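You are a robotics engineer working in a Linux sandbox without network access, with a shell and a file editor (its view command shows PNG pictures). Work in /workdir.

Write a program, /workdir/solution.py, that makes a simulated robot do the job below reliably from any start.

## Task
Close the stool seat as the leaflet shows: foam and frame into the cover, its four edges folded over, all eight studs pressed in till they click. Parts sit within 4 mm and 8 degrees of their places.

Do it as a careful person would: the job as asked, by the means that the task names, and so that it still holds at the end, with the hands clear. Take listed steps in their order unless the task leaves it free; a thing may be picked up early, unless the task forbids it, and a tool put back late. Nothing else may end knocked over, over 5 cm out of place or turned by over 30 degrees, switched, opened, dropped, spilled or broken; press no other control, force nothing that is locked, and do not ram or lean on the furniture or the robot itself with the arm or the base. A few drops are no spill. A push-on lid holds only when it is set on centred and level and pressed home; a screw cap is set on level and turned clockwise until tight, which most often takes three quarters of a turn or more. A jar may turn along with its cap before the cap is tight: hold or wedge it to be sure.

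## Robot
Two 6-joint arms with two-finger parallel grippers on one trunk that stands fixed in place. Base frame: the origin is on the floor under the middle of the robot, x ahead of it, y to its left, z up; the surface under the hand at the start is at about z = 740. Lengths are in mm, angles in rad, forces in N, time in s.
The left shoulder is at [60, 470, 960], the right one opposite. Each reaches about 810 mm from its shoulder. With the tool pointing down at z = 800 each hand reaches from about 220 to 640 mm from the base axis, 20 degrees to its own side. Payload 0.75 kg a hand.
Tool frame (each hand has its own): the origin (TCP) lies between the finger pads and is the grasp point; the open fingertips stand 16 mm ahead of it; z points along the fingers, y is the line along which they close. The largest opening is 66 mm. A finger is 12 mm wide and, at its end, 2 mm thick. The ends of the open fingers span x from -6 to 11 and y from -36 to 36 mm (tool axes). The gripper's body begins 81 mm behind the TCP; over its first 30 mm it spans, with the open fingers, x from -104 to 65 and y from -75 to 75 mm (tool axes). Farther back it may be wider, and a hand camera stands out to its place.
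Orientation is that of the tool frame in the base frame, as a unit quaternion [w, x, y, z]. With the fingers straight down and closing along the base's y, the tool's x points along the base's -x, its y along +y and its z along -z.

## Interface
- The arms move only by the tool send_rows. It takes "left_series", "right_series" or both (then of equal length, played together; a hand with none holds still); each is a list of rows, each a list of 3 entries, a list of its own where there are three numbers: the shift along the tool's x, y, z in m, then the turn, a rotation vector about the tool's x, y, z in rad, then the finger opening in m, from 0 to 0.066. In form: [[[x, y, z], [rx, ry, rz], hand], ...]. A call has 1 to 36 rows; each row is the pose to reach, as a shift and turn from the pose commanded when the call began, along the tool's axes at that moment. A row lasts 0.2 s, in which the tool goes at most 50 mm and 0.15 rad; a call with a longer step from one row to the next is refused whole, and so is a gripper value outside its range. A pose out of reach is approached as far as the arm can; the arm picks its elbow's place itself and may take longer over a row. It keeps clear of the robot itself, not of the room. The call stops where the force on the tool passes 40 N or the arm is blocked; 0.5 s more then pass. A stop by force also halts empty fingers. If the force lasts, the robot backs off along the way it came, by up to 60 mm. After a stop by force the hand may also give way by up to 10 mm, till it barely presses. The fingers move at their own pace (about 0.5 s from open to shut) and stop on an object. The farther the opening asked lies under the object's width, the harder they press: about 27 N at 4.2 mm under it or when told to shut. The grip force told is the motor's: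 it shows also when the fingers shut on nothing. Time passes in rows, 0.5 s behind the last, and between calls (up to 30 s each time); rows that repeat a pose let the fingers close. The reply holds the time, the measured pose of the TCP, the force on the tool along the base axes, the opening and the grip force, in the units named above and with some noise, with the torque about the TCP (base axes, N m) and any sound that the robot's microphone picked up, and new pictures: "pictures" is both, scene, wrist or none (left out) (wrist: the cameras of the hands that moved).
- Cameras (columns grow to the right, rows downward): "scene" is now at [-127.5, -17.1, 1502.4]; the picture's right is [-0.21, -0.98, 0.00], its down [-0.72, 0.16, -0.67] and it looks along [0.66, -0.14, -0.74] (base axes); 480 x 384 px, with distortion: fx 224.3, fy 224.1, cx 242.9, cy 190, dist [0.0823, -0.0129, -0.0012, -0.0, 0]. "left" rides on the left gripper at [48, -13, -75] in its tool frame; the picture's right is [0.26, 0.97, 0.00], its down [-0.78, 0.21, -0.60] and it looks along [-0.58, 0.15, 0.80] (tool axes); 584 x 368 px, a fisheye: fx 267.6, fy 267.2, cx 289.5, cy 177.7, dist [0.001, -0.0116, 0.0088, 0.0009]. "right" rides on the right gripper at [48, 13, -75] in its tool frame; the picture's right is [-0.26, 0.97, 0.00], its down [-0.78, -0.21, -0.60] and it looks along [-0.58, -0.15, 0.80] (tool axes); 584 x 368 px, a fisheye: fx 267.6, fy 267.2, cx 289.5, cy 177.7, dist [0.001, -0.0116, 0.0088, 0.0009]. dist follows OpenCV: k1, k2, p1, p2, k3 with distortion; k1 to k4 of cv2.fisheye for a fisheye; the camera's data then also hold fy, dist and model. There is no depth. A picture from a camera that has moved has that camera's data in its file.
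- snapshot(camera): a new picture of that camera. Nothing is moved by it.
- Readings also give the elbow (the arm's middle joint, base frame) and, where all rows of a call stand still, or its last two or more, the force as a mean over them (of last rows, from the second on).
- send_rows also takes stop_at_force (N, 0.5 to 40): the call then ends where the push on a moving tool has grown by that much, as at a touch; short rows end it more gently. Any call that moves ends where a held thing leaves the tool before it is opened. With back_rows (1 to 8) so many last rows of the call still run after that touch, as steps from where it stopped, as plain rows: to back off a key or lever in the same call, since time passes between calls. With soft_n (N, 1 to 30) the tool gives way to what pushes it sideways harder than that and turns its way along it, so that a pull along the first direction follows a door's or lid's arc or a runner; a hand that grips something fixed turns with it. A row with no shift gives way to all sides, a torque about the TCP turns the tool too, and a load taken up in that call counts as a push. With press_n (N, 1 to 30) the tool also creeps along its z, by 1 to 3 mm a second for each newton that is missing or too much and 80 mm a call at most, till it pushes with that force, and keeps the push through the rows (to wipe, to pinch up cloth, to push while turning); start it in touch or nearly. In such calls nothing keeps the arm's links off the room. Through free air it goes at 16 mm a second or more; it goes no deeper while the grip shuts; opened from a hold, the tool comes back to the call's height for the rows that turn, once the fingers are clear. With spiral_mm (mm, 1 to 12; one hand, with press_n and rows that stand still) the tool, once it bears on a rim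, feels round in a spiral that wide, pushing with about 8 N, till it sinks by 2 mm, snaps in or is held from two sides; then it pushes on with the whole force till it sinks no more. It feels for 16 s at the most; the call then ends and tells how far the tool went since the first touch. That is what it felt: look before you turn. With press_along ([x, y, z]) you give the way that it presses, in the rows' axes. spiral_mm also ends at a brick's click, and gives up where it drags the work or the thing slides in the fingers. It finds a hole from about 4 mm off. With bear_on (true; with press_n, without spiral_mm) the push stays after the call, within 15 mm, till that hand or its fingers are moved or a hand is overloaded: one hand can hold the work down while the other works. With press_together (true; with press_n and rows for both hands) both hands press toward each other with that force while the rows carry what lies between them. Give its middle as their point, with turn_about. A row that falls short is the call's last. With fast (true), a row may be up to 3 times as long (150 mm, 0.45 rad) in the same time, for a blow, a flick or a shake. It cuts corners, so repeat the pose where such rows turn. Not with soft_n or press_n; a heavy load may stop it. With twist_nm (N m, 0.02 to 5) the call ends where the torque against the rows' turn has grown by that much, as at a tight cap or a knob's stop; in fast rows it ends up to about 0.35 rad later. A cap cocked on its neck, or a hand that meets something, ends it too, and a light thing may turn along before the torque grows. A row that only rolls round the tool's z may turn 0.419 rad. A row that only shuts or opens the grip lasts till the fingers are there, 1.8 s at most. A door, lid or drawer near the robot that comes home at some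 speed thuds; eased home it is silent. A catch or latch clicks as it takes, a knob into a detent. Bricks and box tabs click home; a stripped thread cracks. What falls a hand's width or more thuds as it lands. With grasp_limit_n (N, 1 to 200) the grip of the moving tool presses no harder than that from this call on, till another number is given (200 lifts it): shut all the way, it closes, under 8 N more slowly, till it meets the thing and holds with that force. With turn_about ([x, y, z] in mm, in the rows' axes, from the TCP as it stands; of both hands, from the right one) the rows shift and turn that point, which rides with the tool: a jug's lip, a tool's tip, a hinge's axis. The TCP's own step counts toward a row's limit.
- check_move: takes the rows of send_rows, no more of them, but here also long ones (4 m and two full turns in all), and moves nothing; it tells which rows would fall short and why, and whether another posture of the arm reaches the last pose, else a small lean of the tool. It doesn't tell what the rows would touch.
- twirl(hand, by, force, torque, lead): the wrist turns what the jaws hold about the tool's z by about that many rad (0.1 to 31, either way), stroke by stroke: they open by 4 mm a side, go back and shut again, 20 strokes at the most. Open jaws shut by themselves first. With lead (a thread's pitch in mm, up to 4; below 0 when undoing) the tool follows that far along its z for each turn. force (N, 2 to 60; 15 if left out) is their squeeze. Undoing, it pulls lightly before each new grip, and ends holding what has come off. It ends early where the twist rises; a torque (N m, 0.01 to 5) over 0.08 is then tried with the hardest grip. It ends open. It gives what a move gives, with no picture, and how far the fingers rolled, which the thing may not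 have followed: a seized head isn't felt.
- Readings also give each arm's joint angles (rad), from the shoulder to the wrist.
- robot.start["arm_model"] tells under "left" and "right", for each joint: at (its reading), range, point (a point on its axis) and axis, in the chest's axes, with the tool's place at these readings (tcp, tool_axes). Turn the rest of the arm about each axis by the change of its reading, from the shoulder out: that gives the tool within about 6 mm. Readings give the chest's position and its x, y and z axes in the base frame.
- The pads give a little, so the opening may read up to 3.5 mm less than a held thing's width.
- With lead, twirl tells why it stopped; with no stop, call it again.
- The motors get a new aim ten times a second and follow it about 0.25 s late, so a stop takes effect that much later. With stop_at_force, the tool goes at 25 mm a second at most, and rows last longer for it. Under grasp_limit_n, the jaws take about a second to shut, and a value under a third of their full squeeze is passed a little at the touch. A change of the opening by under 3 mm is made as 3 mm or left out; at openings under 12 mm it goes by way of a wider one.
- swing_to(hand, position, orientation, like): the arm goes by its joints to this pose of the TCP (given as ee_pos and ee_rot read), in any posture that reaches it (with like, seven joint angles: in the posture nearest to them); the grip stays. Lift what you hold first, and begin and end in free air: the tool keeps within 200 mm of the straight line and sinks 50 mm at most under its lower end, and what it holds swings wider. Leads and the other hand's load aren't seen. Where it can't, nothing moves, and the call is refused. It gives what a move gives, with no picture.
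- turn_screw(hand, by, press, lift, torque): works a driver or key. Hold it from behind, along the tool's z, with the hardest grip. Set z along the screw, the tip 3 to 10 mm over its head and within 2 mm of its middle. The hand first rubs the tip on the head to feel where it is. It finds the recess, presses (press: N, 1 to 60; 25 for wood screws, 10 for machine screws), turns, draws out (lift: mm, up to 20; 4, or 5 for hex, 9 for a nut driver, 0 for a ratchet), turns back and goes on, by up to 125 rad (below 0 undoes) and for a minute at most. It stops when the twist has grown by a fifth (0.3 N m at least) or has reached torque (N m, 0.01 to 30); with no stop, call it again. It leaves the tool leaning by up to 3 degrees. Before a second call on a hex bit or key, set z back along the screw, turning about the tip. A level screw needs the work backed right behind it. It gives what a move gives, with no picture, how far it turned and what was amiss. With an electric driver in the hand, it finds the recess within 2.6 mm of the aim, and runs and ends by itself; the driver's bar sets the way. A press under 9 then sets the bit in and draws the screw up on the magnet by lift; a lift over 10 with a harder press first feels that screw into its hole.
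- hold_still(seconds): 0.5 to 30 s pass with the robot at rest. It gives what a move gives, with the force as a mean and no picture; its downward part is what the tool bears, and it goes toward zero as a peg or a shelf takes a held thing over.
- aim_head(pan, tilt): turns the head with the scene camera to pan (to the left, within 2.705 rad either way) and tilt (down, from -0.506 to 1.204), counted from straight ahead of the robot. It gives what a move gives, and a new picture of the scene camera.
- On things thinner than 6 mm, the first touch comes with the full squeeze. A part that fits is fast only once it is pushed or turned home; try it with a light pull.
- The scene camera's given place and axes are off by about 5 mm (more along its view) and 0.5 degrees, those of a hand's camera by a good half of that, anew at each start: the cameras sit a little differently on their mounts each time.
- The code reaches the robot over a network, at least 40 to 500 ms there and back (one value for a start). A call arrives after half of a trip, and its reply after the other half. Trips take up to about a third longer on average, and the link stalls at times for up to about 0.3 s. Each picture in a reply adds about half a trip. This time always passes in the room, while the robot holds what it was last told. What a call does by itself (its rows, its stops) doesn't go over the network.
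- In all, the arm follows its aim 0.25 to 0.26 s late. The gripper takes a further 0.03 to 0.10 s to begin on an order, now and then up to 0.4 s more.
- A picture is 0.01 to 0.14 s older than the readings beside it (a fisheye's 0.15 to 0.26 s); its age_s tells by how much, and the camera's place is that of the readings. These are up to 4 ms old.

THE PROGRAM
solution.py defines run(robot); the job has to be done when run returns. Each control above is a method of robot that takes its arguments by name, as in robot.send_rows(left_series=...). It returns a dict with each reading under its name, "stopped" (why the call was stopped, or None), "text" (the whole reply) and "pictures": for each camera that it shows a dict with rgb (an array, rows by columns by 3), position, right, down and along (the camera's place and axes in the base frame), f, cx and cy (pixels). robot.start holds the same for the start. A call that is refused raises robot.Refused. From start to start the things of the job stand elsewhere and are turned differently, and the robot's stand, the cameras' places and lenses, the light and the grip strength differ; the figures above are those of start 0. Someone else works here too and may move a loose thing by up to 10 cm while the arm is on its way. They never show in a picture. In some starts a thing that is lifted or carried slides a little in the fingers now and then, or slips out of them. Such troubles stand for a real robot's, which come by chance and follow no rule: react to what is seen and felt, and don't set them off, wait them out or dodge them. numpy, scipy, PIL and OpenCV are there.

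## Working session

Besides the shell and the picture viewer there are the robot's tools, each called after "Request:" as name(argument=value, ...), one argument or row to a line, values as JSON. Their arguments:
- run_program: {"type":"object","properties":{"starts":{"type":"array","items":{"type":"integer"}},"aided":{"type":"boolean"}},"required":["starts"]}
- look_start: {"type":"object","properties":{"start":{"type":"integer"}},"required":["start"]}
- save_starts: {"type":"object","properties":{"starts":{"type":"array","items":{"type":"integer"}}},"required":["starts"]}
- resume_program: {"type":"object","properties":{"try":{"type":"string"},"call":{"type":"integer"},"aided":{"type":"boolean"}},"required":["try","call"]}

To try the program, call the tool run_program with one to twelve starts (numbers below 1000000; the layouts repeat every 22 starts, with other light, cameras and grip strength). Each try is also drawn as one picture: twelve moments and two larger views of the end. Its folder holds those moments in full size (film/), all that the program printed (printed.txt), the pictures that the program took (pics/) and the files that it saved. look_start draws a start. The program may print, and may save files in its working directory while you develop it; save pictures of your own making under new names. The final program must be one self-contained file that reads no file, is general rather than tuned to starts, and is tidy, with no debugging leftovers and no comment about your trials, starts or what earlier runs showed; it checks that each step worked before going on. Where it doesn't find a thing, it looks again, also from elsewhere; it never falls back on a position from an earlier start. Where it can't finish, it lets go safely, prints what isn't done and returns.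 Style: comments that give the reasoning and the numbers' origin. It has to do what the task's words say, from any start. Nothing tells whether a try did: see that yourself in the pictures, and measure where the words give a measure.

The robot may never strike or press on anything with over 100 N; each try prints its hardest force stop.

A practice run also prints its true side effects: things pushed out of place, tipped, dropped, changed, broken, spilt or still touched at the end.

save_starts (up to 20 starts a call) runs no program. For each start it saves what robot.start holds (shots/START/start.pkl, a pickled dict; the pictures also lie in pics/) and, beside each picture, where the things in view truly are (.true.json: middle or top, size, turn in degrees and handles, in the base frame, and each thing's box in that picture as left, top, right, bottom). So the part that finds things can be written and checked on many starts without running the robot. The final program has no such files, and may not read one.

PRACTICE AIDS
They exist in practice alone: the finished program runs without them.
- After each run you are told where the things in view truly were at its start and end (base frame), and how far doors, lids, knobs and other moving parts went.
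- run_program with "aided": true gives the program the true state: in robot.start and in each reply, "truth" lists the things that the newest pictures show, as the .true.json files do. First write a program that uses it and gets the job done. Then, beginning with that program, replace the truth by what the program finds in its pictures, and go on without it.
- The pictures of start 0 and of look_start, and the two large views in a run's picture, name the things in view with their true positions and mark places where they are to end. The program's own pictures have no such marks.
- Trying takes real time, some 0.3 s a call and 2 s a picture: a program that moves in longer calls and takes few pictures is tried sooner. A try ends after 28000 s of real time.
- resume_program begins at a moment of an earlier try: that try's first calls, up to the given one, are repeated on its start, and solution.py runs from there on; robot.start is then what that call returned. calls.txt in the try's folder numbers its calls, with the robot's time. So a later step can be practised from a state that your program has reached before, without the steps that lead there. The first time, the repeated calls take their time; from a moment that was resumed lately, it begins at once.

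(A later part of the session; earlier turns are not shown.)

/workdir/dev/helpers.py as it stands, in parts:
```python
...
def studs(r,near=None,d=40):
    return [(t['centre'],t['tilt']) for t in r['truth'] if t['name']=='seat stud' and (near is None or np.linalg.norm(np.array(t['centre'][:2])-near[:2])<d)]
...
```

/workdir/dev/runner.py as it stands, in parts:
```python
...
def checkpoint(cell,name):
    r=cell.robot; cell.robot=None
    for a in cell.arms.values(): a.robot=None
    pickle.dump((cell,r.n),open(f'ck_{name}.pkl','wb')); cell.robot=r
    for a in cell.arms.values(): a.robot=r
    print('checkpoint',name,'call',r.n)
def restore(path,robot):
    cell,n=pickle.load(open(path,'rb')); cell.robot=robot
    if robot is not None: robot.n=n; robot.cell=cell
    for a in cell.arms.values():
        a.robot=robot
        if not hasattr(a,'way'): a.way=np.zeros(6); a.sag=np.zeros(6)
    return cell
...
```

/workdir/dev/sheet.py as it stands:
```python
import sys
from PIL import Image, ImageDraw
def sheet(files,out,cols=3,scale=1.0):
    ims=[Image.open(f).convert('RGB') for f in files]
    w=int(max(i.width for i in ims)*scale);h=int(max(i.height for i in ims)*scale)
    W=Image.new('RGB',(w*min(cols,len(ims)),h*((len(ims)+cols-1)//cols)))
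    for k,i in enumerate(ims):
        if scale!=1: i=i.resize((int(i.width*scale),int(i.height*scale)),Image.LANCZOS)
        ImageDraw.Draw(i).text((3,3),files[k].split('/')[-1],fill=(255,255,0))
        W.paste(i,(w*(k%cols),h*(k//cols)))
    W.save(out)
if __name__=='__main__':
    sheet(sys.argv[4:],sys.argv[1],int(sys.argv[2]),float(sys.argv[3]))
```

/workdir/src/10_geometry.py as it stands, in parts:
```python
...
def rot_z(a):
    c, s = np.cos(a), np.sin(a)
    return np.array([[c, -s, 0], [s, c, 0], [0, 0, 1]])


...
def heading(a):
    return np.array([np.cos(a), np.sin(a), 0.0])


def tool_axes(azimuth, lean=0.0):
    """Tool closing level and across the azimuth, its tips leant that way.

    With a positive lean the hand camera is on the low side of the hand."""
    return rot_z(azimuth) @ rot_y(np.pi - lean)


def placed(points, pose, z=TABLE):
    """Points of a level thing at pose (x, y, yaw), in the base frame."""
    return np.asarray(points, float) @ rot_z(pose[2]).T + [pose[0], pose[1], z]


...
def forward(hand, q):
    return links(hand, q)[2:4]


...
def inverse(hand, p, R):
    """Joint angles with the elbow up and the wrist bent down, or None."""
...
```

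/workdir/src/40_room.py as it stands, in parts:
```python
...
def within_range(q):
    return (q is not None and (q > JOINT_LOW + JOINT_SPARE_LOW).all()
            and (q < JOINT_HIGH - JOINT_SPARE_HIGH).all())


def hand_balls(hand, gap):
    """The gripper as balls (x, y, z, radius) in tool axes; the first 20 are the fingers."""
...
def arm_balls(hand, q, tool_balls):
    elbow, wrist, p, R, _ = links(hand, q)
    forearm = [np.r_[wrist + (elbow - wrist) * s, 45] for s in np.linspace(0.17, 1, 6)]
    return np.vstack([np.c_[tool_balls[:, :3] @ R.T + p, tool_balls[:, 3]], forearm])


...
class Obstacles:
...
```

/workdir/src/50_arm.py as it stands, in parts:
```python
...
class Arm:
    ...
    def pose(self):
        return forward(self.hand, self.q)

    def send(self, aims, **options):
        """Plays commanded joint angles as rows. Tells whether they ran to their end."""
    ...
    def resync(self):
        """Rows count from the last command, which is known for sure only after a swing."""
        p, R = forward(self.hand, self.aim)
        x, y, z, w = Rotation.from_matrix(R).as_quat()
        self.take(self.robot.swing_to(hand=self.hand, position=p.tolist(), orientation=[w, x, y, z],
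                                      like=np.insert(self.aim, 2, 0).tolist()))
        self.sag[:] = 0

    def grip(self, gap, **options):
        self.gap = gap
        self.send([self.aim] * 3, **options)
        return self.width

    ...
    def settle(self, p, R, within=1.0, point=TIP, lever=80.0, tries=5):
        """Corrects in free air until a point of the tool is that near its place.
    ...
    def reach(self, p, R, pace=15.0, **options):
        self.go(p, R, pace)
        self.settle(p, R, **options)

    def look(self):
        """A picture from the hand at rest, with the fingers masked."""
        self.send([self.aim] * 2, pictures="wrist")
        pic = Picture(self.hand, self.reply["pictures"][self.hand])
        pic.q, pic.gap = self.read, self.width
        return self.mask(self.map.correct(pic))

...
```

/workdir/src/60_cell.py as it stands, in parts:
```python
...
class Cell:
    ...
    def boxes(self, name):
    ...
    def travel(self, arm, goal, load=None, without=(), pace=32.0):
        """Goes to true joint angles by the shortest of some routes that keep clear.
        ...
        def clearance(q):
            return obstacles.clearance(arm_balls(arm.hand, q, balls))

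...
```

```bash
cd /workdir; cat src/60_cell.py; for f in dev/lib.py dev/runner.py dev/helpers.py dev/pl.py dev/exp.py solution.py; do echo "#### $f"; cat $f; done
```

```text
# ---------------------------------------------------------------- the workplace

VIEW = unit(np.array([-0.33, 0.0, 0.94]))       # the middle of the view past the open fingers
# Where the things can be: the table between the robot's base plate and the leaflet.
FIELDS = {"cover": ((410, 0), (170, 600), 180), "foam": ((410, 0), (170, 620), 180),
          "frame": ((410, 0), (170, 620), 180), "leaflet": ((690, 0), (190, 320), 50)}


class Cell:
    """The robot and what it knows of the things around it."""

    def __init__(self, robot):
        self.robot = robot
        self.map = Map(robot.start)
        self.arms = {hand: Arm(robot, hand, self.map) for hand in SIDE}
        self.keys, self.heights = {}, {}        # each thing's entry in the map, its origin's z
        self.outlines = dict(OUTLINES)
        self.folded, self.wall = set(), -612.0
        self.random = np.random.default_rng(0)

    # ------------------------------------------------------------ things

    def pose(self, name):
        return self.map.values[self.keys[name]]

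    def place(self, name, pose, z=TABLE):
        """Enters a thing anew, as after it has moved; its old sightings still calibrate."""
        self.keys[name], self.heights[name] = (name, len(self.map.values)), z
        self.map.add(self.keys[name], pose, THING_SPREAD)

    def boxes(self, name):
        pose = self.pose(name)
        if name == "leaflet":       # the board, and the stand behind it
            return [box(pose, (-3, -211, 0), (8, 211, 303), rot_y(30 * DEG)),
                    box(pose, (100, -211, 0), (200, 211, 170))]
        if name == "cover":
            shut = [box(pose, (-143, -128, 0), (143, 128, FRAME_TOP + 2 if self.folded else RIM))]
            return shut + [box(pose, (HINGE[k % 2], -(118, 133)[k % 2], RIM - 12),
                               (HINGE[k % 2] + 41, (118, 133)[k % 2], RIM + 23), rot_z(k * np.pi / 2))
                           for k in range(4) if k not in self.folded]
        x, y, z = {"foam": (135, 120, 40), "frame": (136, 121, 20), "block": (90, 20, 24)}[name[:5].strip()]
        return [box(pose, (-x, -y, self.heights[name] - TABLE), (x, y, self.heights[name] - TABLE + z))]

    def obstacles(self, hand, without=()):
        """All that this arm has to keep clear of, the other arm included."""
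        other = self.arms["left" if hand == "right" else "right"]
        elbow, wrist, p, R, _ = links(other.hand, other.q)
        found = [BASE_PLATE, HEAD_POST, box(NOWHERE, (-500, -2000, 0), (2000, self.wall, 1500)),
                 (p + R @ [-20, 0, -105], np.array([85, 78, 122]), R)] + ARM_FEET
        found += [(wrist + (elbow - wrist) * s, np.full(3, 50), np.eye(3)) for s in np.linspace(0, 1, 4)]
        found += [] if "table" in without else [TABLE_TOP]
        return Obstacles(found + [b for name in self.keys if name not in without for b in self.boxes(name)])

    # ------------------------------------------------------------ going places

    def travel(self, arm, goal, load=None, without=(), pace=32.0):
        """Goes to true joint angles by the shortest of some routes that keep clear.

        load: balls in tool axes for what the hand carries."""
        obstacles, balls = self.obstacles(arm.hand, without), hand_balls(arm.hand, arm.gap)
        balls = balls if load is None else np.vstack([balls, load])

        def clearance(q):
            return obstacles.clearance(arm_balls(arm.hand, q, balls))

        def clear(a, b):
            """20 mm are kept for lag and corner cutting, less only near a tight end."""
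            for q in np.linspace(a, b, int(np.abs((b - a) * JOINT_REACH).sum() / 18) + 2)[::-1]:
                away = [np.abs((q - end) * JOINT_REACH).sum() for end in (start, goal)]
                if clearance(q) < min(20, *(c - 1 + 0.1 * d for c, d in zip(at_ends, away))):
                    return False
            return True

        start = arm.q
        at_ends = clearance(start), clearance(goal)
        for route in self.routes(arm.hand, start, goal):
            if all(clear(a, b) for a, b in zip(route, route[1:])):
                path = [q for a, b in zip(route, route[1:]) for q in np.linspace(a, b, 9)[1:]]
                if not arm.follow(path, pace):
                    raise Trouble("the %s arm was stopped on its way: %s" % (arm.hand, arm.reply["stopped"]))
                return
        raise Trouble("no clear way for the %s arm" % arm.hand)

    def routes(self, hand, start, goal):
        """The direct way, ways with the ends lifted or drawn back, then ways round at random."""
        def off(q, up, back):
            p, R = forward(hand, q)
            return inverse(hand, p + up * UP - back * unit((p - shoulder(hand)) * [1, 1, 0]), R)

        yield [start, goal]
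        shifts = [(0, 0), (50, 0), (60, 60), (130, 30), (130, 130), (220, 100)]
        pairs = sorted(itertools.product(shifts, shifts), key=lambda pair: np.sum(pair))[1:]
        lifted = [[start, off(start, *a), off(goal, *b), goal] for a, b in pairs]
        lifted = [route for route in lifted if all(q is not None for q in route)]
        yield from lifted
        for _ in range(300 if lifted else 0):
            route = lifted[self.random.integers(len(lifted))]
            via = (route[1] + route[2]) / 2 + self.random.normal([0, -0.3, 0, 0, 0, 0], 0.35)
            if within_range(via):
                yield route[:2] + [via] + route[2:]

    def park(self, arm):
        """In front of its shoulder and high, an arm hides nothing from the head's camera."""
        self.travel(arm, inverse(arm.hand, [330, -440 * SIDE[arm.hand], 1010], tool_axes(0)))
        arm.resync()

    def view(self, hand, target, R, distance):
        """Joint angles at which the hand camera looks at a point, or None."""
        q = inverse(hand, target - R @ (self.map.seat(hand)[0] + distance * VIEW), R)
        return q if within_range(q) else None

    # ------------------------------------------------------------ seeing

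    def overview(self):
        return self.map.correct(Picture("scene", self.robot.snapshot(camera="scene")["pictures"]["scene"]))

    def spot(self, pic, name, z=TABLE):
        """Searches the head camera's picture for a thing. Gives its best fit, if that is good."""
        centre, span, turn = FIELDS[name]
        outline = self.outlines[name]
        fits = [fit_level(pic, outline, pose, z, (4, 3, 2, 2), mm=[6, 6, 0.3], degrees=[0.03, 0.03, 2])
                for pose in search(pic, outline, centre, span, np.arange(-turn / 2, turn / 2, 5) * DEG, z, 6.0, 6)]
        best = max(fits, key=lambda fit: fit.count)
        return best if best.count > 0.6 * len(best.seen) else None

    def sight(self, pic, name, span=16.0):
        """Fits a thing near its known place in a hand picture; None if it is not there."""
        pose, z, outline, best = self.pose(name), self.heights[name], self.outlines[name], None
        turn = min(span / 5, 30)
        for guess in search(pic, outline, pose, (span, span), pose[2] + np.arange(-turn, turn + 0.1, 3) * DEG, z, best=3):
            fit = fit_level(pic, outline, guess, z, (12, 8, 5, 3, 2, 2))
            if best is None or fit.count > best.count:
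                best = fit
            if fit.share > 0.85:
                break
        return best if best.share > 0.55 and best.count > 0.3 * len(best.seen) else None

    def see_fingers(self, pic):
        """The fingertips in the picture tell how the camera sits on the hand."""
        p, R = self.map.seat(pic.name)
        fits = [fit_pose(pic, finger_outline(pic.gap), R.T, -R.T @ (p + shift), (14, 10, 6, 4, 2, 2),
                         mm=3, degrees=0.3, free=np.ones_like(pic.free))
                for shift in np.vstack([np.zeros(3), 3.5 * np.eye(3), -3.5 * np.eye(3)])]
        best = max(fits, key=lambda fit: fit.count)
        if best.count > 0.9 * len(best.seen):
            self.map.note(pic, best)
            return True
        return False

    def survey(self):
        """Finds the parts from the head, then calibrates each arm by looking at them."""
        self.robot.aim_head(pan=0.0, tilt=0.85)
        for arm in self.arms.values():
            arm.grip(66)
            self.park(arm)
        pic = self.overview()
        for name in FIELDS:
            fit = self.spot(pic, name)
            if fit is None:
                raise Trouble("the %s is not to be seen" % name)
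            self.place(name, fit.pose)
            self.map.note(pic, fit, self.keys[name])
        for arm in self.arms.values():
            self.calibrate(arm)
            self.park(arm)

    def calibrate(self, arm, count=8):
        """Looks at the parts from postures that differ as much as may be."""
        obstacles, balls = self.obstacles(arm.hand), hand_balls(arm.hand, 66)
        parts = ("cover", "foam", "frame")
        near = sorted(parts, key=lambda n: np.linalg.norm(self.pose(n)[:2] - shoulder(arm.hand)[:2]))[:2]
        choices = []
        for _ in range(600):
            name = near[self.random.integers(2)]
            target = placed([0, 0, 40], self.pose(name))
            bearing = np.arctan2(*(target - shoulder(arm.hand))[1::-1])
            turn, lean, tip, distance = self.random.uniform([-100, -30, -25, 220], [100, 25, 25, 330])
            R = tool_axes(bearing + turn * DEG, lean * DEG) @ rot([tip * DEG, 0, 0])
            q = self.view(arm.hand, target, R, distance)
            # The arm may as yet be 40 mm from where it is read.
            if q is not None and obstacles.clearance(arm_balls(arm.hand, q, balls)) > 60:
                choices.append((q, name))
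        picked = []
        for k in range(count):
            taken = np.array([arm.q] + [q for q, _ in picked])
            picked.append(max((c for c in choices if c[1] == near[k % 2]) , default=choices[0],
                              key=lambda c: np.linalg.norm((taken - c[0]) * [2, 2, 1.5, 1, 1.3, 0.7], axis=1).min()))
        fingers = 0
        for k in range(count):
            q, name = picked.pop(int(np.argmin([np.abs(q - arm.q).max() for q, _ in picked])))
            self.travel(arm, q)
            pic = arm.look()
            if fingers < 2:
                fingers += self.see_fingers(pic)
            for other in sorted(parts, key=lambda n: n != name):
                if arm.mask(pic, 5 if fingers else 20).shows(
                        placed(self.outlines[other].points, self.pose(other))).mean() > 0.45:
                    fit = self.sight(pic, other, 60 if k < 3 else 24)
                    if fit:
                        self.map.note(pic, fit, self.keys[other])


#### dev/lib.py
# dev helper: loads the program's parts into one namespace
import glob,pickle,json,sys
for _f in sorted(glob.glob('/workdir/src/*.py')): exec(compile(open(_f).read(),_f,'exec'))
np.set_printoptions(precision=2,suppress=True,linewidth=170)
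def save(n,im): cv2.imwrite(n,np.ascontiguousarray(np.clip(im,0,255).astype(np.uint8)[...,::-1]))
def zoom(im,k): return cv2.resize(np.clip(im,0,255).astype(np.uint8),None,fx=k,fy=k,interpolation=cv2.INTER_CUBIC)
def tile(ims,cols):
    h=max(i.shape[0] for i in ims);w=max(i.shape[1] for i in ims)
    W=np.zeros((h*((len(ims)+cols-1)//cols),w*min(cols,len(ims)),3),np.uint8)
    for k,i in enumerate(ims): W[h*(k//cols):h*(k//cols)+i.shape[0],w*(k%cols):w*(k%cols)+i.shape[1]]=np.clip(i,0,255)
    return W
def dots(im,uv,k,col,r=1):
    for u in np.reshape(uv,(-1,2)):
        if np.abs(u).max()<5000: cv2.circle(im,tuple(int(round(v)) for v in ((u+.5)*k-.5)*16),r*16,col,-1,cv2.LINE_AA,4)
#### dev/runner.py
# dev wrapper: logs all calls, keeps checkpoints; experiments live in /workdir/dev/exp.py
import sys,os,time,traceback,types; sys.path.insert(0,'/workdir/dev')
import lib
from lib import *
class Rec:
    def __init__(s,robot): s.r=robot; s.start=robot.start; s.Refused=robot.Refused; s.log=[]; s.n=0; s.tag=''; s.truth={}; s.cell=None; s.note(robot.start)
    def note(s,r):
        for t in (r.get('truth') or []):
            if isinstance(t,dict) and 'name' in t: s.truth[t['name']]=t
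    def __getattr__(s,name):
        f=getattr(s.r,name)
        def call(**k):
            r=f(**k); s.n+=1; s.note(r); s.log.append(dict(n=s.n,call=name,args=k,reply=r,tag=s.tag,aims={h:a.aim.copy() for h,a in s.cell.arms.items()} if s.cell else None)); return r
        return call
def checkpoint(cell,name):
    r=cell.robot; cell.robot=None
    for a in cell.arms.values(): a.robot=None
    pickle.dump((cell,r.n),open(f'ck_{name}.pkl','wb')); cell.robot=r
    for a in cell.arms.values(): a.robot=r
    print('checkpoint',name,'call',r.n)
def restore(path,robot):
    cell,n=pickle.load(open(path,'rb')); cell.robot=robot
    if robot is not None: robot.n=n; robot.cell=cell
    for a in cell.arms.values():
        a.robot=robot
        if not hasattr(a,'way'): a.way=np.zeros(6); a.sag=np.zeros(6)
    return cell
def run(robot):
    r=Rec(robot); ns=dict(vars(lib)); ns.update(checkpoint=checkpoint,restore=restore); t=time.time()
    try:
        exec(open('/workdir/dev/helpers.py').read(),ns); exec(compile(open('/workdir/dev/exp.py').read(),'exp.py','exec'),ns); ns['experiment'](r)
    except Exception: traceback.print_exc(file=sys.stdout)
    pickle.dump(r.log,open('log.pkl','wb')); print('calls',r.n,'real %.0f s'%(time.time()-t))
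#### dev/helpers.py
def show(a,t=''):
    p,R=a.pose; snd=[l for l in a.reply['text'].split('\n') if 'sound' in l or 'hear' in l or 'click' in l]
    print(t,'tip',p+R@TIP,'F',a.force,'gap',a.width,a.reply[a.hand+'_grasp_force'],a.reply['stopped'] or '',snd or '')
def truth(robot,*names):
    for n,t in robot.truth.items():
        if any(k in n for k in names): print('   truth',n,t['centre'],t.get('yaw'),t.get('tilt'),t.get('now',''))
def extra(r):
    return {k:v for k,v in r.items() if k not in('text','pictures','truth','time_s','chest position','chest axes','head pan, tilt') and not k.startswith(('left_','right_')) and 'joints allow' not in k and v is not None}, [l for l in r['text'].split('\n') if not l.startswith(('left_','right_','chest','head pan','time_s')) and 'joints allow' not in l]
def studs(r,near=None,d=40):
    return [(t['centre'],t['tilt']) for t in r['truth'] if t['name']=='seat stud' and (near is None or np.linalg.norm(np.array(t['centre'][:2])-near[:2])<d)]
def put(c,robot,hand,s,h,lean=30):
    "aided: stud at s into hole h"
    a=c.arms[hand]; sh=shoulder(hand); G=np.array([3,0,12.])
    s=np.r_[s,762.]; R=tool_axes(np.arctan2(*(s-sh)[1::-1]),lean*DEG); a.grip(40); p=s-R@G
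    c.travel(a,inverse(hand,p-45*R[:,2]+35*UP,R)); a.reach(p-20*R[:,2]+10*UP,R)
    st=studs(a.look() and a.reply,s,15); 
    a.go(p,R,5); a.settle(p,R); a.grip(0); a.go(p+90*UP,R)
    for d in (0,15,-15,30,-30,45,-45,60,-60):
        R=tool_axes(np.arctan2(*(h-sh)[1::-1])+d*DEG*SIDE[hand],lean*DEG); p=h+22*UP-R@G; q=inverse(hand,p,R)
        if within_range(q) and q[4]>0.45: break
    c.travel(a,inverse(hand,p+40*UP,R)); a.reach(p+5*UP,R,5); a.look(); st=studs(a.reply,h)
    t=robot.truth['webbed stool frame']; ht=placed(HOLES,(*t['centre'][:2],t['yaw']*DEG),760); ht=ht[np.argmin(np.linalg.norm(ht-h,axis=1))]
    p[:2]+=(ht-st[0][0])[:2]; a.settle(p+4*UP,R)
    a.go(p-9*UP,R,2,free=False); a.grip(36); a.go(p+30*UP,R); a.look(); print('put',hand,st,ht,studs(a.reply,h))
    return (p+R@G)[:2]
#### dev/pl.py
import sys; sys.path.insert(0,'/workdir/dev')
from runner import *
def pics(L,c):
    if isinstance(L,str): L=pickle.load(open(f'/workdir/runs/{L}/log.pkl','rb'))
    out=[]
    for e in L:
        for h,d in (e['reply'].get('pictures') or {}).items():
            p=Picture(h,d)
            if h!='scene':
                if h+'_finger_gap' not in e['reply']: continue
                p.q=read_joints(e['reply'],h); p.gap=e['reply'][h+'_finger_gap']
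            p.n=e['n']; p.truth=e['reply'].get('truth'); p.tag=e.get('tag')
            if c is not None:
                c.map.correct(p)
                if h!='scene': c.arms[h].mask(p)
            out.append(p)
    return out
#### dev/exp.py
def experiment(robot):
    c=restore('/workdir/runs/026_start3/ck_loose.pkl',robot)
    for a in c.arms.values(): a.resync()
    cv=c.pose('cover').copy()
    back=np.array([np.sin(cv[2]),-np.cos(cv[2]),0]); left=np.cross(UP,back); C=np.r_[cv[:2],0]
    def state():
        r=robot.snapshot(camera='scene'); d={t['name']:t for t in r['truth']}
        return [int(d[n]['centre'][2]) for n in ('webbed stool frame','cored foam cushion') if n in d]
    a=c.arms['right']; hand='right'; a.grip(0)
    for name,top,zs in (('flap',C-120*left+806*UP,(-8,)),('stud',np.r_[430.5,-184.5,821],(-2,-5,-8)),('wood',C-90*left+804*UP,(-2,-4,-8,-12,-18))):
        R=tool_axes(np.arctan2(*(top-shoulder(hand))[1::-1]),0)
        c.travel(a,inverse(hand,top+25*UP-R@TIP,R),without=('cover',))
        a.reach(top+22*UP-R@TIP,R,8); a.go(top+10*UP-R@TIP,R,4); show(a,name+' free')
        p=top-R@TIP; q=c.map.read_joints(hand,inverse(hand,p,R)); goal=q-friction_lag(hand,q,np.sign(q-a.read))-a.sag; d=np.linalg.solve(jacobian(hand,q),[0,0,1,0,0,0])
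        for z in zs:
            a.send([(a.aim+goal+z*d)/2,goal+z*d]); show(a,z); s=[state(),state()]; a.send([a.aim]*8); s+=[state()]; print('    ',s,a.force,extra(a.reply)[1])
        a.go(top+22*UP-R@TIP,R,free=False); print('  released',state(),state())
#### solution.py
import sys; sys.path.insert(0,'/workdir/dev')
from runner import run
```

```bash
cd /workdir; cat > dev/t22.py <<'E'
from runner import *
c=restore('/workdir/runs/026_start3/ck_loose.pkl',None)
cv=c.pose('cover'); print(cv)
rng=np.random.default_rng(0)
def gapb(A,B): return (np.linalg.norm(A[:,None,:3]-B[None,:,:3],axis=2)-A[:,None,3]-B[None,:,3]).min()
def pair(sx,sy,x,holder,n=3000):
    presser='left' if holder=='right' else 'right'
    u=rot_z(cv[2])@[sx,0,0]; top=placed([70*sx,102*sy,81],cv); tip=placed([x*sx,99*sy,52],cv)
    obs=Obstacles([TABLE_TOP,BASE_PLATE,box(cv,(-143,-128,0),(143,128,66))]+[box(cv,h+[-10,-10,66],h+[10,10,81]) for h in HOLES]+c.boxes('leaflet')+ARM_FEET)
    Hs=[]
    for lean in range(-40,50,5):
        for roll in (0,180):
            R=tool_axes(np.arctan2(u[1],u[0]),lean*DEG)@rot_z(roll*DEG); q=inverse(holder,tip-R@TIP,R)
            if within_range(q):
                B=arm_balls(holder,q,hand_balls(holder,60))
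                if obs.clearance(B[20:])>8: Hs.append((lean,roll,B))
    out=[]
    for _ in range(n):
        az,lean,roll=rng.uniform([-180,0,-180],[180,45,180])
        R=tool_axes(az*DEG,lean*DEG)@rot_z(roll*DEG); q=inverse(presser,top-R@TIP,R)
        if not within_range(q): continue
        B=arm_balls(presser,q,hand_balls(presser,0))
        if obs.clearance(B[20:])<10: continue
        for l,r,HB in Hs: out.append((round(gapb(B,HB),1),l,r,int(az),int(lean),int(roll)))
    out.sort(reverse=True)
    print(sx,sy,x,holder,[(l,r) for l,r,_ in Hs]); print('   ',out[:3]); print('   lean<=30',[o for o in out if o[4]<=30][:3])
for x in (70,60,50,35):
    pair(1,1,x,'right')
pair(1,-1,55,'right'); pair(-1,1,55,'left'); pair(-1,-1,55,'left')
E
cd dev && python t22.py
```

```text
[396.18 -56.99   1.38]
1 1 70 right [(-10, 180), (-5, 0), (-5, 180), (0, 0), (0, 180), (5, 0), (5, 180), (10, 0), (10, 180), (15, 0), (15, 180), (20, 0), (20, 180), (25, 0), (25, 180), (30, 0), (30, 180), (35, 0)]
    [(np.float64(23.9), 30, 180, -85, 44, 155), (np.float64(22.9), 30, 180, -89, 43, 136), (np.float64(22.6), 30, 180, -91, 42, 141)]
   lean<=30 [(np.float64(10.7), 30, 180, -56, 29, 156), (np.float64(10.7), 30, 180, -79, 30, -4), (np.float64(10.0), 30, 180, -58, 29, 144)]
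1 1 60 right [(-10, 0), (-10, 180), (-5, 0), (-5, 180), (0, 0), (0, 180), (5, 0), (5, 180), (10, 0), (10, 180), (15, 0), (15, 180), (20, 0), (20, 180), (25, 0), (25, 180), (30, 0), (30, 180), (35, 0)]
    [(np.float64(30.3), 30, 180, -99, 44, 141), (np.float64(29.0), 30, 180, -84, 43, 0), (np.float64(28.3), 30, 180, -81, 44, 139)]
   lean<=30 [(np.float64(15.7), 30, 180, -81, 28, -13), (np.float64(14.6), 30, 180, -109, 30, -13), (np.float64(14.3), 30, 180, -65, 25, -5)]
1 1 50 right [(-15, 0), (-15, 180), (-10, 0), (-10, 180), (-5, 0), (-5, 180), (0, 0), (0, 180), (5, 0), (5, 180), (10, 0), (10, 180), (15, 0), (15, 180), (20, 0), (20, 180), (25, 0), (25, 180), (30, 0), (30, 180), (35, 0)]
    [(np.float64(36.3), 30, 180, -99, 42, 146), (np.float64(35.7), 30, 180, -87, 42, 149), (np.float64(35.2), 30, 180, -110, 44, -20)]
   lean<=30 [(np.float64(24.3), 30, 180, -66, 30, -2), (np.float64(24.1), 30, 180, -86, 30, -7), (np.float64(20.9), 30, 180, -93, 27, -13)]
1 1 35 right [(-20, 180), (-15, 0), (-15, 180), (-10, 0), (-10, 180), (-5, 0), (-5, 180), (0, 0), (0, 180), (5, 0), (5, 180), (10, 0), (10, 180), (15, 0), (15, 180), (20, 0), (20, 180), (25, 0), (25, 180), (30, 0), (30, 180)]
    [(np.float64(47.1), 30, 180, -118, 44, 130), (np.float64(46.5), 30, 180, -84, 42, 170), (np.float64(46.4), 30, 180, -117, 42, 132)]
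   lean<=30 [(np.float64(34.1), 30, 180, -108, 30, 128), (np.float64(33.5), 30, 180, -77, 30, -128), (np.float64(32.4), 30, 180, -96, 30, -23)]
1 -1 55 right [(10, 180), (15, 0), (15, 180), (20, 0), (20, 180), (25, 0), (25, 180), (30, 0), (30, 180), (35, 0)]
    [(np.float64(31.5), 30, 180, -61, 42, 154), (np.float64(30.7), 30, 180, -79, 44, -131), (np.float64(30.1), 30, 180, -99, 43, -146)]
   lean<=30 [(np.float64(15.4), 30, 180, -88, 25, -3), (np.float64(14.8), 30, 180, -93, 26, 0), (np.float64(13.5), 30, 180, -78, 27, 146)]
-1 1 55 left [(5, 0), (5, 180), (10, 0), (10, 180), (15, 0), (15, 180), (20, 0), (20, 180), (25, 0), (25, 180), (30, 0), (30, 180), (35, 0)]
    [(np.float64(32.2), 30, 180, 80, 44, -158), (np.float64(32.0), 30, 180, 80, 42, -139), (np.float64(32.0), 30, 180, 77, 42, -152)]
   lean<=30 [(np.float64(19.0), 30, 180, 38, 30, -167), (np.float64(17.7), 30, 180, 75, 28, -143), (np.float64(16.9), 30, 180, 66, 26, 14)]
-1 -1 55 left []
    []
   lean<=30 []
```

```bash
cd /workdir; ls runs/028_start3 runs/028_start3/pics runs/029_start3 runs/030_start3; cat runs/030_start3/printed.txt | cut -c1-200; cat runs/029_start3/printed.txt | cut -c1-220
```

```text
runs/028_start3:
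calls.txt
film
film.png
log.pkl
pics
printed.txt
solution.py

runs/028_start3/pics:
389_scene.json
389_scene.png
390_scene.json
390_scene.png
391_scene.json
391_scene.png
392_scene.json
392_scene.png
393_scene.json
393_scene.png
394_scene.json
394_scene.png
401_scene.json
401_scene.png
410_scene.json
410_scene.png
416_scene.json
416_scene.png
423_scene.json
423_scene.png
428_scene.json
428_scene.png
430_scene.json
430_scene.png

runs/029_start3:
calls.txt
ck_first.pkl
film
film.png
log.pkl
pics
printed.txt
solution.py

runs/030_start3:
calls.txt
film
film.png
log.pkl
pics
printed.txt
solution.py
flap free tip [ 374.02 -175.49  816.4 ] F [1.4 1.6 4.3] gap 0.0 20.1  
-8 tip [ 373.91 -175.75  808.  ] F [-3.1 -4.8 24.5] gap 0.0 19.7  
     [[794, 764], [794, 764], [794, 764]] [-3.8 -5.1 24.7] []
  released [794, 764] [794, 764]
stud free tip [ 430.56 -185.08  830.47] F [2.2 1.7 4.4] gap 0.0 18.6  
-2 tip [ 431.48 -184.08  820.13] F [2.6 0.9 4.7] gap 0.0 19.9  
     [[793, 763], [793, 763], [793, 763]] [2.  0.9 8.6] []
-5 tip [ 431.62 -183.89  819.84] F [ 1.   1.4 13.5] gap 0.0 19.4  
     [[793, 763], [793, 763], [793, 763]] [ 1.3  0.  12.8] []
-8 tip [ 431.97 -183.63  819.72] F [-0.9 -1.7 15.4] gap 0.0 19.4  
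     [[793, 763], [793, 763], [793, 763]] [-0.6 -0.6 15.8] []
  released [794, 764] [794, 764]
wood free tip [ 380.33 -146.51  813.55] F [0.3 0.1 4. ] gap 0.0 20.3  
-2 tip [ 379.88 -144.96  803.88] F [0.5 1.7 8. ] gap 0.0 19.9  
     [[793, 763], [793, 763], [792, 763]] [1.6 0.7 2.8] []
-4 tip [ 379.33 -145.72  800.94] F [-2.8 -3.8 13.5] gap 0.0 19.7  
     [[790, 762], [790, 762], [790, 762]] [ 0.3 -2.4 12.5] []
-8 tip [ 380.48 -144.81  798.32] F [-0.4 -2.4 17.3] gap 0.0 19.7  
     [[788, 761], [787, 761], [787, 760]] [ 0.1 -1.9 16. ] []
-12 tip [ 380.37 -144.49  796.85] F [ 1.  -0.9 16.7] gap 0.0 19.5  
     [[786, 760], [786, 760], [785, 759]] [ 1.2  0.5 11. ] []
-18 tip [ 380.18 -144.53  794.71] F [-0.6 -1.5 14.5] gap 0.0 19.8  
     [[784, 759], [784, 759], [784, 759]] [-0.9 -2.2 14.8] []
  released [794, 764] [794, 764]
calls 391 real 79 s
clamped tip [300.   -38.34 791.86] F [-0.5  2.5  2.4] gap 54.2 24.7  
press left -102 70 [ 51.44  25.44  99.32  35.78  40.35 -73.88]
   0 [309.22  29.4  822.67] [-0.8  5.5 14.3] 
   1 [309.42  29.16 822.59] [-0.2  6.1 17.8] 
   2 [310.3   27.8  822.82] [-0.3  5.3 20.6] 
   3 [310.78  26.92 822.58] [-1.6  7.  24. ] 
   4 [311.2   26.34 822.52] [-2.8  8.9 24.6] 
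   ([([396.0, -59.0, 764.0], 0), ([395.0, -60.0, 793.0], 0), ([397.0, -58.0, 763.0], 0)], [([308.0, 28.0, 806.0], 0)])
checkpoint first call 350
press left -58 117 [53.24 36.16 74.39  0.   69.44  0.  ]
   0 [362.05  65.93 820.13] [ 3.3 -3.  17. ] 
   1 [362.3   65.67 820.13] [ 2.  -1.2 17.9] 
   2 [362.52  65.57 820.06] [ 2.7 -2.3 21.2] 
   3 [362.93  65.42 820.15] [ 1.8  0.2 23.8] 
   4 [363.32  65.09 820.16] [ 0.   2.  26.9] 
   ([([397.0, -59.0, 764.0], 0), ([396.0, -60.0, 788.0], 0), ([397.0, -58.0, 761.0], 0)], [([361.0, 65.0, 806.0], 0)])
press left 58 117 [45.68 49.04 51.08  0.   69.88  0.  ]
   0 [477.46  42.32 822.03] [-2.   0.2 12.6] 
   1 [477.77  42.08 822.04] [-1.7  0.4 14.6] 
   2 [478.02  41.88 821.95] [ 2.9 -2.7 20. ] 
   3 [478.3   41.67 821.96] [ 0.1  0.1 20.8] 
   4 [478.81  41.59 822.07] [ 3.6 -3.1 21.3] 
   ([([397.0, -60.0, 764.0], 0), ([398.0, -61.0, 791.0], 0), ([398.0, -59.0, 762.0], 0)], [([477.0, 42.0, 806.0], 0)])
press left 102 70 [46.78 48.88 56.22 -0.   44.9  -0.  ]
   0 [513.53 -12.15 824.13] [-5.8  4.8  9.6] 
   1 [513.92 -12.5  824.04] [-7.7  7.1 13.1] 
   2 [514.34 -12.87 824.18] [-11.   11.5  15. ] 
   3 [515.24 -13.69 824.23] [-10.3  10.   16.2] 
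   4 [516.14 -14.3  824.41] [-7.8  8.2 18.6] 
   ([([400.0, -62.0, 764.0], 0), ([401.0, -63.0, 790.0], 0), ([401.0, -61.0, 762.0], 0)], [([515.0, -16.0, 806.0], 0)])
press right -102 -70 [57.65 22.67 97.81 -0.   59.52 -0.  ]
   0 [ 288.48 -108.91  820.82] [-0.6  0.7 18.2] 
   1 [ 288.68 -108.55  820.7 ] [ 0.1  0.1 22.5] 
   2 [ 289.08 -108.21  820.73] [-1.6 -2.5 28.2] 
   ([([400.0, -62.0, 764.0], 0), ([401.0, -62.0, 793.0], 0), ([401.0, -60.0, 763.0], 0)], [([287.0, -110.0, 806.0], 0)])
press right 58 -117 [36.94 29.91 85.49  0.   64.6  -0.  ]
   0 [ 435.16 -187.06  819.64] [ 1.5  2.2 16. ] 
   1 [ 435.48 -186.94  819.54] [ 0.5  1.3 20.4] 
   2 [ 435.59 -186.48  819.51] [-2.4 -1.  22.1] 
   3 [ 435.9  -186.25  819.51] [-1.3 -0.3 26.6] 
   ([([401.0, -61.0, 764.0], 0), ([402.0, -62.0, 789.0], 0), ([402.0, -60.0, 761.0], 0)], [([436.0, -188.0, 806.0], 0)])
press right 102 -70 [36.72 43.03 61.84  0.   75.13 -0.  ]
   0 [ 489.77 -148.98  819.51] [-9.7 -8.8  6.3] 
   1 [ 489.76 -148.98  819.41] [-2.1 -2.6 11.4] 
   2 [ 489.95 -148.76  819.32] [-1.  -1.4 15.4] 
   3 [ 490.41 -148.2   819.4 ] [ 1.8 -0.9 20.8] 
   4 [ 490.73 -147.78  819.4 ] [-2.6 -1.9 21.9] 
   ([([401.0, -61.0, 764.0], 0), ([403.0, -61.0, 790.0], 0), ([402.0, -60.0, 762.0], 0)], [([489.0, -149.0, 806.0], 0)])
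calls 430 real 161 s
```

```bash
cd /workdir; cat >> dev/helpers.py <<'E'
def state(robot,near=None):
    r=robot.snapshot(camera='scene'); d={t['name']:t for t in r['truth']}
    return [(n[:5],d[n]['centre'],d[n]['tilt']) for n in d if 'frame' in n or 'foam' in n or 'cover' in n]+(studs(r,near) if near is not None else [])
def sh(a,t=''):
    p,R=a.pose; print(t,a.hand,'tip',p+R@TIP,'F',a.force,'gap',a.width,a.reply['stopped'] or '',a.reply.get('heard') or '')
def nudge(a,v,w=(0,0,0),n=2,**k):
    "adds a shift (mm) and turn (deg) about the tip to the command"
    p,R=forward(a.hand,a.aim); R2=rot(np.array(w)*DEG)@R; q=inverse(a.hand,p+R@TIP+v-R2@TIP,R2)
    return a.send(list(np.linspace(a.aim,q,n+1)[1:]),**k)
E
cat > dev/exp.py <<'E'
def experiment(robot):
    c=restore('/workdir/runs/026_start3/ck_loose.pkl',robot)
    for a in c.arms.values(): a.resync()
    cv=c.pose('cover').copy(); cv[:2]=395,-58
    H,P=c.arms['right'],c.arms['left']; H.grip(66); P.grip(0)
    u=heading(cv[2]); tip=placed([55,99,52],cv); top=np.r_[309,29,821.]
    R=tool_axes(cv[2],30*DEG)@rot_z(np.pi); p=tip-R@TIP
    c.travel(H,inverse('right',p+45*UP,R)); H.reach(p+24*UP,R,6); H.go(p,R,3); H.settle(p,R); H.look(); sh(H,'down'); print(state(robot,top))
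    Rp=tool_axes(cv[2]+np.pi,35*DEG); pp=top-Rp@TIP
    c.travel(P,inverse('left',pp+30*UP-25*Rp[:,2],Rp),without=()) if 0 else None
    keep=H.read.copy(); H.read=inverse('right',[330,-440,1010],tool_axes(0))
    c.travel(P,inverse('left',pp+45*UP+60*u,Rp)); H.read=keep
    P.reach(pp+22*UP,Rp,6); P.look(); sh(P,'above')
    checkpoint(c,'both')
    H.grip(0); H.look(); sh(H,'clamped'); print(state(robot,top))
    P.go(pp+10*UP,Rp,4); P.go(pp-7*UP,Rp,4,free=False); sh(P,'press')
    for k in range(4):
        nudge(P,[0,0,-3]); sh(P,k)
    H.look(); print(state(robot,top))
    for k in range(6):
        nudge(H,[0,0,3]); sh(H,k)
    H.look(); print(state(robot,top)); P.look(); sh(P)
E
```

```text
(no output)
```

Request:
resume_program(
  try="026_start3",
  call=323,
  aided=true,
)

```text
start 3: the program ran to its end; ended at 590 s after 14 calls; force stops 0; side effects: none; picture: runs/031_start3/film.png
truly, at the start (base frame, mm): sewn seat cover middle [394.0, -57.0, 764.0], turned -101.0 degrees; cored foam cushion middle [360.0, 262.0, 760.0], turned -4.0 degrees; webbed stool frame middle [344.0, -415.0, 750.0], turned -2.0 degrees; seat stud middle [689.0, 220.0, 754.0], turned -39.0 degrees; seat stud middle [613.0, 215.0, 754.0], turned -160.0 degrees; seat stud middle [614.0, 292.0, 754.0], turned -133.0 degrees; seat stud middle [554.0, 158.0, 754.0], turned -42.0 degrees; seat stud middle [692.0, -342.0, 754.0], turned 0.0 degrees; seat stud middle [621.0, -356.0, 754.0], turned -108.0 degrees; seat stud middle [606.0, -290.0, 754.0], turned -31.0 degrees; right cover edge middle [365.0, -215.0, 790.0], turned to 132.0 degrees (shut 0.0, open 140.0); notched rail middle [418.0, 785.0, 764.0], turned -90.0 degrees; front cover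 edge middle [251.0, -30.0, 790.0], turned to 132.0 degrees (shut 0.0, open 140.0); back cover edge middle [537.0, -84.0, 790.0], turned to 132.0 degrees (shut 0.0, open 140.0); long cleat middle [353.0, 872.0, 746.0], turned -90.0 degrees; stud block middle [546.0, -360.0, 752.0], turned -90.0 degrees
truly, at the end (base frame, mm): sewn seat cover middle [395.0, -58.0, 764.0], turned -101.0 degrees; cored foam cushion middle [397.0, -56.0, 764.0], turned 79.0 degrees; webbed stool frame middle [395.0, -58.0, 794.0], turned -101.0 degrees; seat stud middle [360.0, 67.0, 807.0], turned -88.0 degrees; seat stud middle [471.0, 52.0, 813.0], turned 179.0 degrees; seat stud middle [309.0, 29.0, 807.0], turned -175.0 degrees; seat stud middle [509.0, -10.0, 807.0], turned -57.0 degrees; seat stud middle [580.0, -8.0, 754.0], turned -102.0 degrees; seat stud middle [282.0, -108.0, 807.0], turned 77.0 degrees; seat stud middle [482.0, -147.0, 807.0], turned -12.0 degrees; front cover edge middle [285.0, -36.0, 803.0], turned to -0.0 degrees (shut 0.0, open 140.0); left cover edge middle [420.0, 68.0, 803.0], turned to -0.0 degrees (shut 0.0, open 140.0); right cover edge middle [371.0, -183.0, 803.0], turned to -0.0 degrees (shut 0.0, open 140.0); back cover edge middle [506.0, -79.0, 803.0], turned to -0.0 degrees (shut 0.0, open 140.0); stud block middle [546.0, 300.0, 752.0], turned -90.0 degrees; leaflet middle [729.0, -29.0, 873.0], turned -94.0 degrees
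truly, parts that move: right cover edge turns from 0 (shut) to 140 (open) degrees: 132 at the start, -0 to 132 on the way, -0 at the end; front cover edge turns from 0 (shut) to 140 (open) degrees: 132 at the start, -0 to 132 on the way, -0 at the end; back cover edge turns from 0 (shut) to 140 (open) degrees: 132 at the start, -0 to 132 on the way, -0 at the end; left cover edge turns from 0 (shut) to 140 (open) degrees: -0 at the start, -0 to -0 on the way, -0 at the end
down right tip [308.77  13.13 790.61] F [-1.4 -1.5  3.6] gap 65.6  
Traceback (most recent call last):
  File "/workdir/dev/runner.py", line 31, in run
    exec(open('/workdir/dev/helpers.py').read(),ns); exec(compile(open('/workdir/dev/exp.py').read(),'exp.py','exec'),ns); ns['experiment'](r)
                                                                                                                           ~~~~~~~~~~~~~~~~^^^
  File "exp.py", line 8, in experiment
    h=max(i.shape[0] for i in ims);w=max(i.shape[1] for i in ims)
    
  File "<string>", line 28, in state
KeyError: 'tilt'
calls 337 real 11 s
```

```bash
cd /workdir; sed -i "s/d\[n\]\['tilt'\]) for n in d if 'frame' in n or 'foam' in n or 'cover' in n\]/d[n].get('tilt')) for n in d if 'frame' in n or 'foam' in n or 'seat cover' in n]/" dev/helpers.py; tail -9 dev/helpers.py
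```

```text
def state(robot,near=None):
    r=robot.snapshot(camera='scene'); d={t['name']:t for t in r['truth']}
    return [(n[:5],d[n]['centre'],d[n].get('tilt')) for n in d if 'frame' in n or 'foam' in n or 'seat cover' in n]+(studs(r,near) if near is not None else [])
def sh(a,t=''):
    p,R=a.pose; print(t,a.hand,'tip',p+R@TIP,'F',a.force,'gap',a.width,a.reply['stopped'] or '',a.reply.get('heard') or '')
def nudge(a,v,w=(0,0,0),n=2,**k):
    "adds a shift (mm) and turn (deg) about the tip to the command"
    p,R=forward(a.hand,a.aim); R2=rot(np.array(w)*DEG)@R; q=inverse(a.hand,p+R@TIP+v-R2@TIP,R2)
    return a.send(list(np.linspace(a.aim,q,n+1)[1:]),**k)
```

Request:
resume_program(
  try="026_start3",
  call=323,
  aided=true,
)

```text
start 3: the program ran to its end; ended at 620 s after 32 calls; force stops 0; side effects: wseat cover is still touched; wseat frame is still touched; wseat stud2 is still touched; picture: runs/032_start3/film.png
truly, at the start (base frame, mm): sewn seat cover middle [394.0, -57.0, 764.0], turned -101.0 degrees; cored foam cushion middle [360.0, 262.0, 760.0], turned -4.0 degrees; webbed stool frame middle [344.0, -415.0, 750.0], turned -2.0 degrees; seat stud middle [689.0, 220.0, 754.0], turned -39.0 degrees; seat stud middle [613.0, 215.0, 754.0], turned -160.0 degrees; seat stud middle [614.0, 292.0, 754.0], turned -133.0 degrees; seat stud middle [554.0, 158.0, 754.0], turned -42.0 degrees; seat stud middle [692.0, -342.0, 754.0], turned 0.0 degrees; seat stud middle [621.0, -356.0, 754.0], turned -108.0 degrees; seat stud middle [606.0, -290.0, 754.0], turned -31.0 degrees; right cover edge middle [365.0, -215.0, 790.0], turned to 132.0 degrees (shut 0.0, open 140.0); notched rail middle [418.0, 785.0, 764.0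], turned -90.0 degrees; front cover edge middle [251.0, -30.0, 790.0], turned to 132.0 degrees (shut 0.0, open 140.0); back cover edge middle [537.0, -84.0, 790.0], turned to 132.0 degrees (shut 0.0, open 140.0); long cleat middle [353.0, 872.0, 746.0], turned -90.0 degrees; stud block middle [546.0, -360.0, 752.0], turned -90.0 degrees
truly, at the end (base frame, mm): sewn seat cover middle [395.0, -60.0, 764.0], turned -101.0 degrees; cored foam cushion middle [395.0, -59.0, 763.0], turned 79.0 degrees; webbed stool frame middle [393.0, -61.0, 793.0], turned -101.0 degrees; seat stud middle [358.0, 65.0, 806.0], turned -88.0 degrees; seat stud middle [472.0, 44.0, 806.0], turned -119.0 degrees; seat stud middle [306.0, 26.0, 806.0], turned -178.0 degrees; seat stud middle [506.0, -10.0, 806.0], turned -57.0 degrees; seat stud middle [280.0, -111.0, 806.0], turned 77.0 degrees; seat stud middle [480.0, -148.0, 806.0], turned -12.0 degrees; front cover edge middle [284.0, -39.0, 803.0], turned to -0.0 degrees (shut 0.0, open 140.0); left cover edge middle [418.0, 66.0, 803.0], turned to -0.0 degrees (shut 0.0, open 140.0); right cover edge middle [371.0, -186.0, 803.0], turned to -0.0 degrees (shut 0.0, open 140.0); back cover edge middle [505.0, -81.0, 803.0], turned to -0.0 degrees (shut 0.0, open 140.0); leaflet middle [729.0, -29.0, 873.0], turned -94.0 degrees; stud block middle [546.0, -360.0, 752.0], turned -90.0 degrees
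truly, parts that move: right cover edge turns from 0 (shut) to 140 (open) degrees: 132 at the start, -0 to 132 on the way, -0 at the end; front cover edge turns from 0 (shut) to 140 (open) degrees: 132 at the start, -0 to 132 on the way, -0 at the end; back cover edge turns from 0 (shut) to 140 (open) degrees: 132 at the start, -0 to 132 on the way, -0 at the end; left cover edge turns from 0 (shut) to 140 (open) degrees: -0 at the start, -0 to -0 on the way, -0 at the end
down right tip [307.14  14.76 790.9 ] F [0.5 1.6 3.1] gap 65.6  
[('sewn ', [395.0, -58.0, 764.0], 0), ('cored', [397.0, -56.0, 764.0], 0), ('webbe', [395.0, -58.0, 794.0], 0), ([309.0, 29.0, 807.0], 0)]
above left tip [309.19  29.17 842.78] F [-4.9  8.3  2.6] gap 0.0  
checkpoint both call 335
clamped right tip [308.53  13.5  788.91] F [ 1.1 -1.3  4.7] gap 54.2  
[('sewn ', [395.0, -57.0, 764.0], 0), ('cored', [396.0, -56.0, 763.0], 0), ('webbe', [393.0, -58.0, 793.0], 0), ([306.0, 30.0, 806.0], 0)]
press left tip [311.75  26.8  823.25] F [ 0.8  1.8 12.5] gap 0.0  
0 left tip [312.06  26.24 823.14] F [-2.1  4.8 15.6] gap 0.0  
1 left tip [312.31  25.93 823.16] F [-5.4  9.  19.2] gap 0.0  
2 left tip [312.68  25.35 823.14] F [-3.2  9.6 22.6] gap 0.0  
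3 left tip [313.02  24.65 823.34] F [-4.3 10.7 25.3] gap 0.0  
[('sewn ', [395.0, -58.0, 764.0], 0), ('cored', [396.0, -57.0, 763.0], 0), ('webbe', [394.0, -59.0, 792.0], 0), ([307.0, 29.0, 806.0], 1)]
0 right tip [309.26  12.85 788.62] F [4.1 2.  1.9] gap 54.2  
1 right tip [309.31  12.55 788.61] F [3. 2. 0.] gap 54.2  
2 right tip [309.12  12.28 788.52] F [ 4.6  4.7 -5. ] gap 54.2  
3 right tip [309.03  11.93 788.59] F [ 4.7  7.2 -6.3] gap 54.2  
4 right tip [308.91  11.17 788.71] F [ 4.2  9.5 -9.6] gap 54.2  
5 right tip [308.69  10.74 788.77] F [  7.   11.7 -12.1] gap 54.2  
[('sewn ', [395.0, -60.0, 764.0], 0), ('cored', [396.0, -58.0, 763.0], 0), ('webbe', [393.0, -61.0, 793.0], 0), ([306.0, 27.0, 806.0], 0)]
 left tip [311.94  22.28 823.29] F [-4.5  5.6 22.7] gap 0.0  
calls 355 real 65 s
```

```bash
cd /workdir; ls runs/032_start3/pics | grep png; python dev/sheet.py view/a.png 2 1.5 $(ls runs/032_start3/pics/*_right.png | tail -4) $(ls runs/032_start3/pics/*_left.png | tail -2) && echo ok
```

```text
384_right.png
385_scene.png
388_left.png
390_right.png
391_scene.png
398_right.png
399_scene.png
406_right.png
407_scene.png
408_left.png
ok
```

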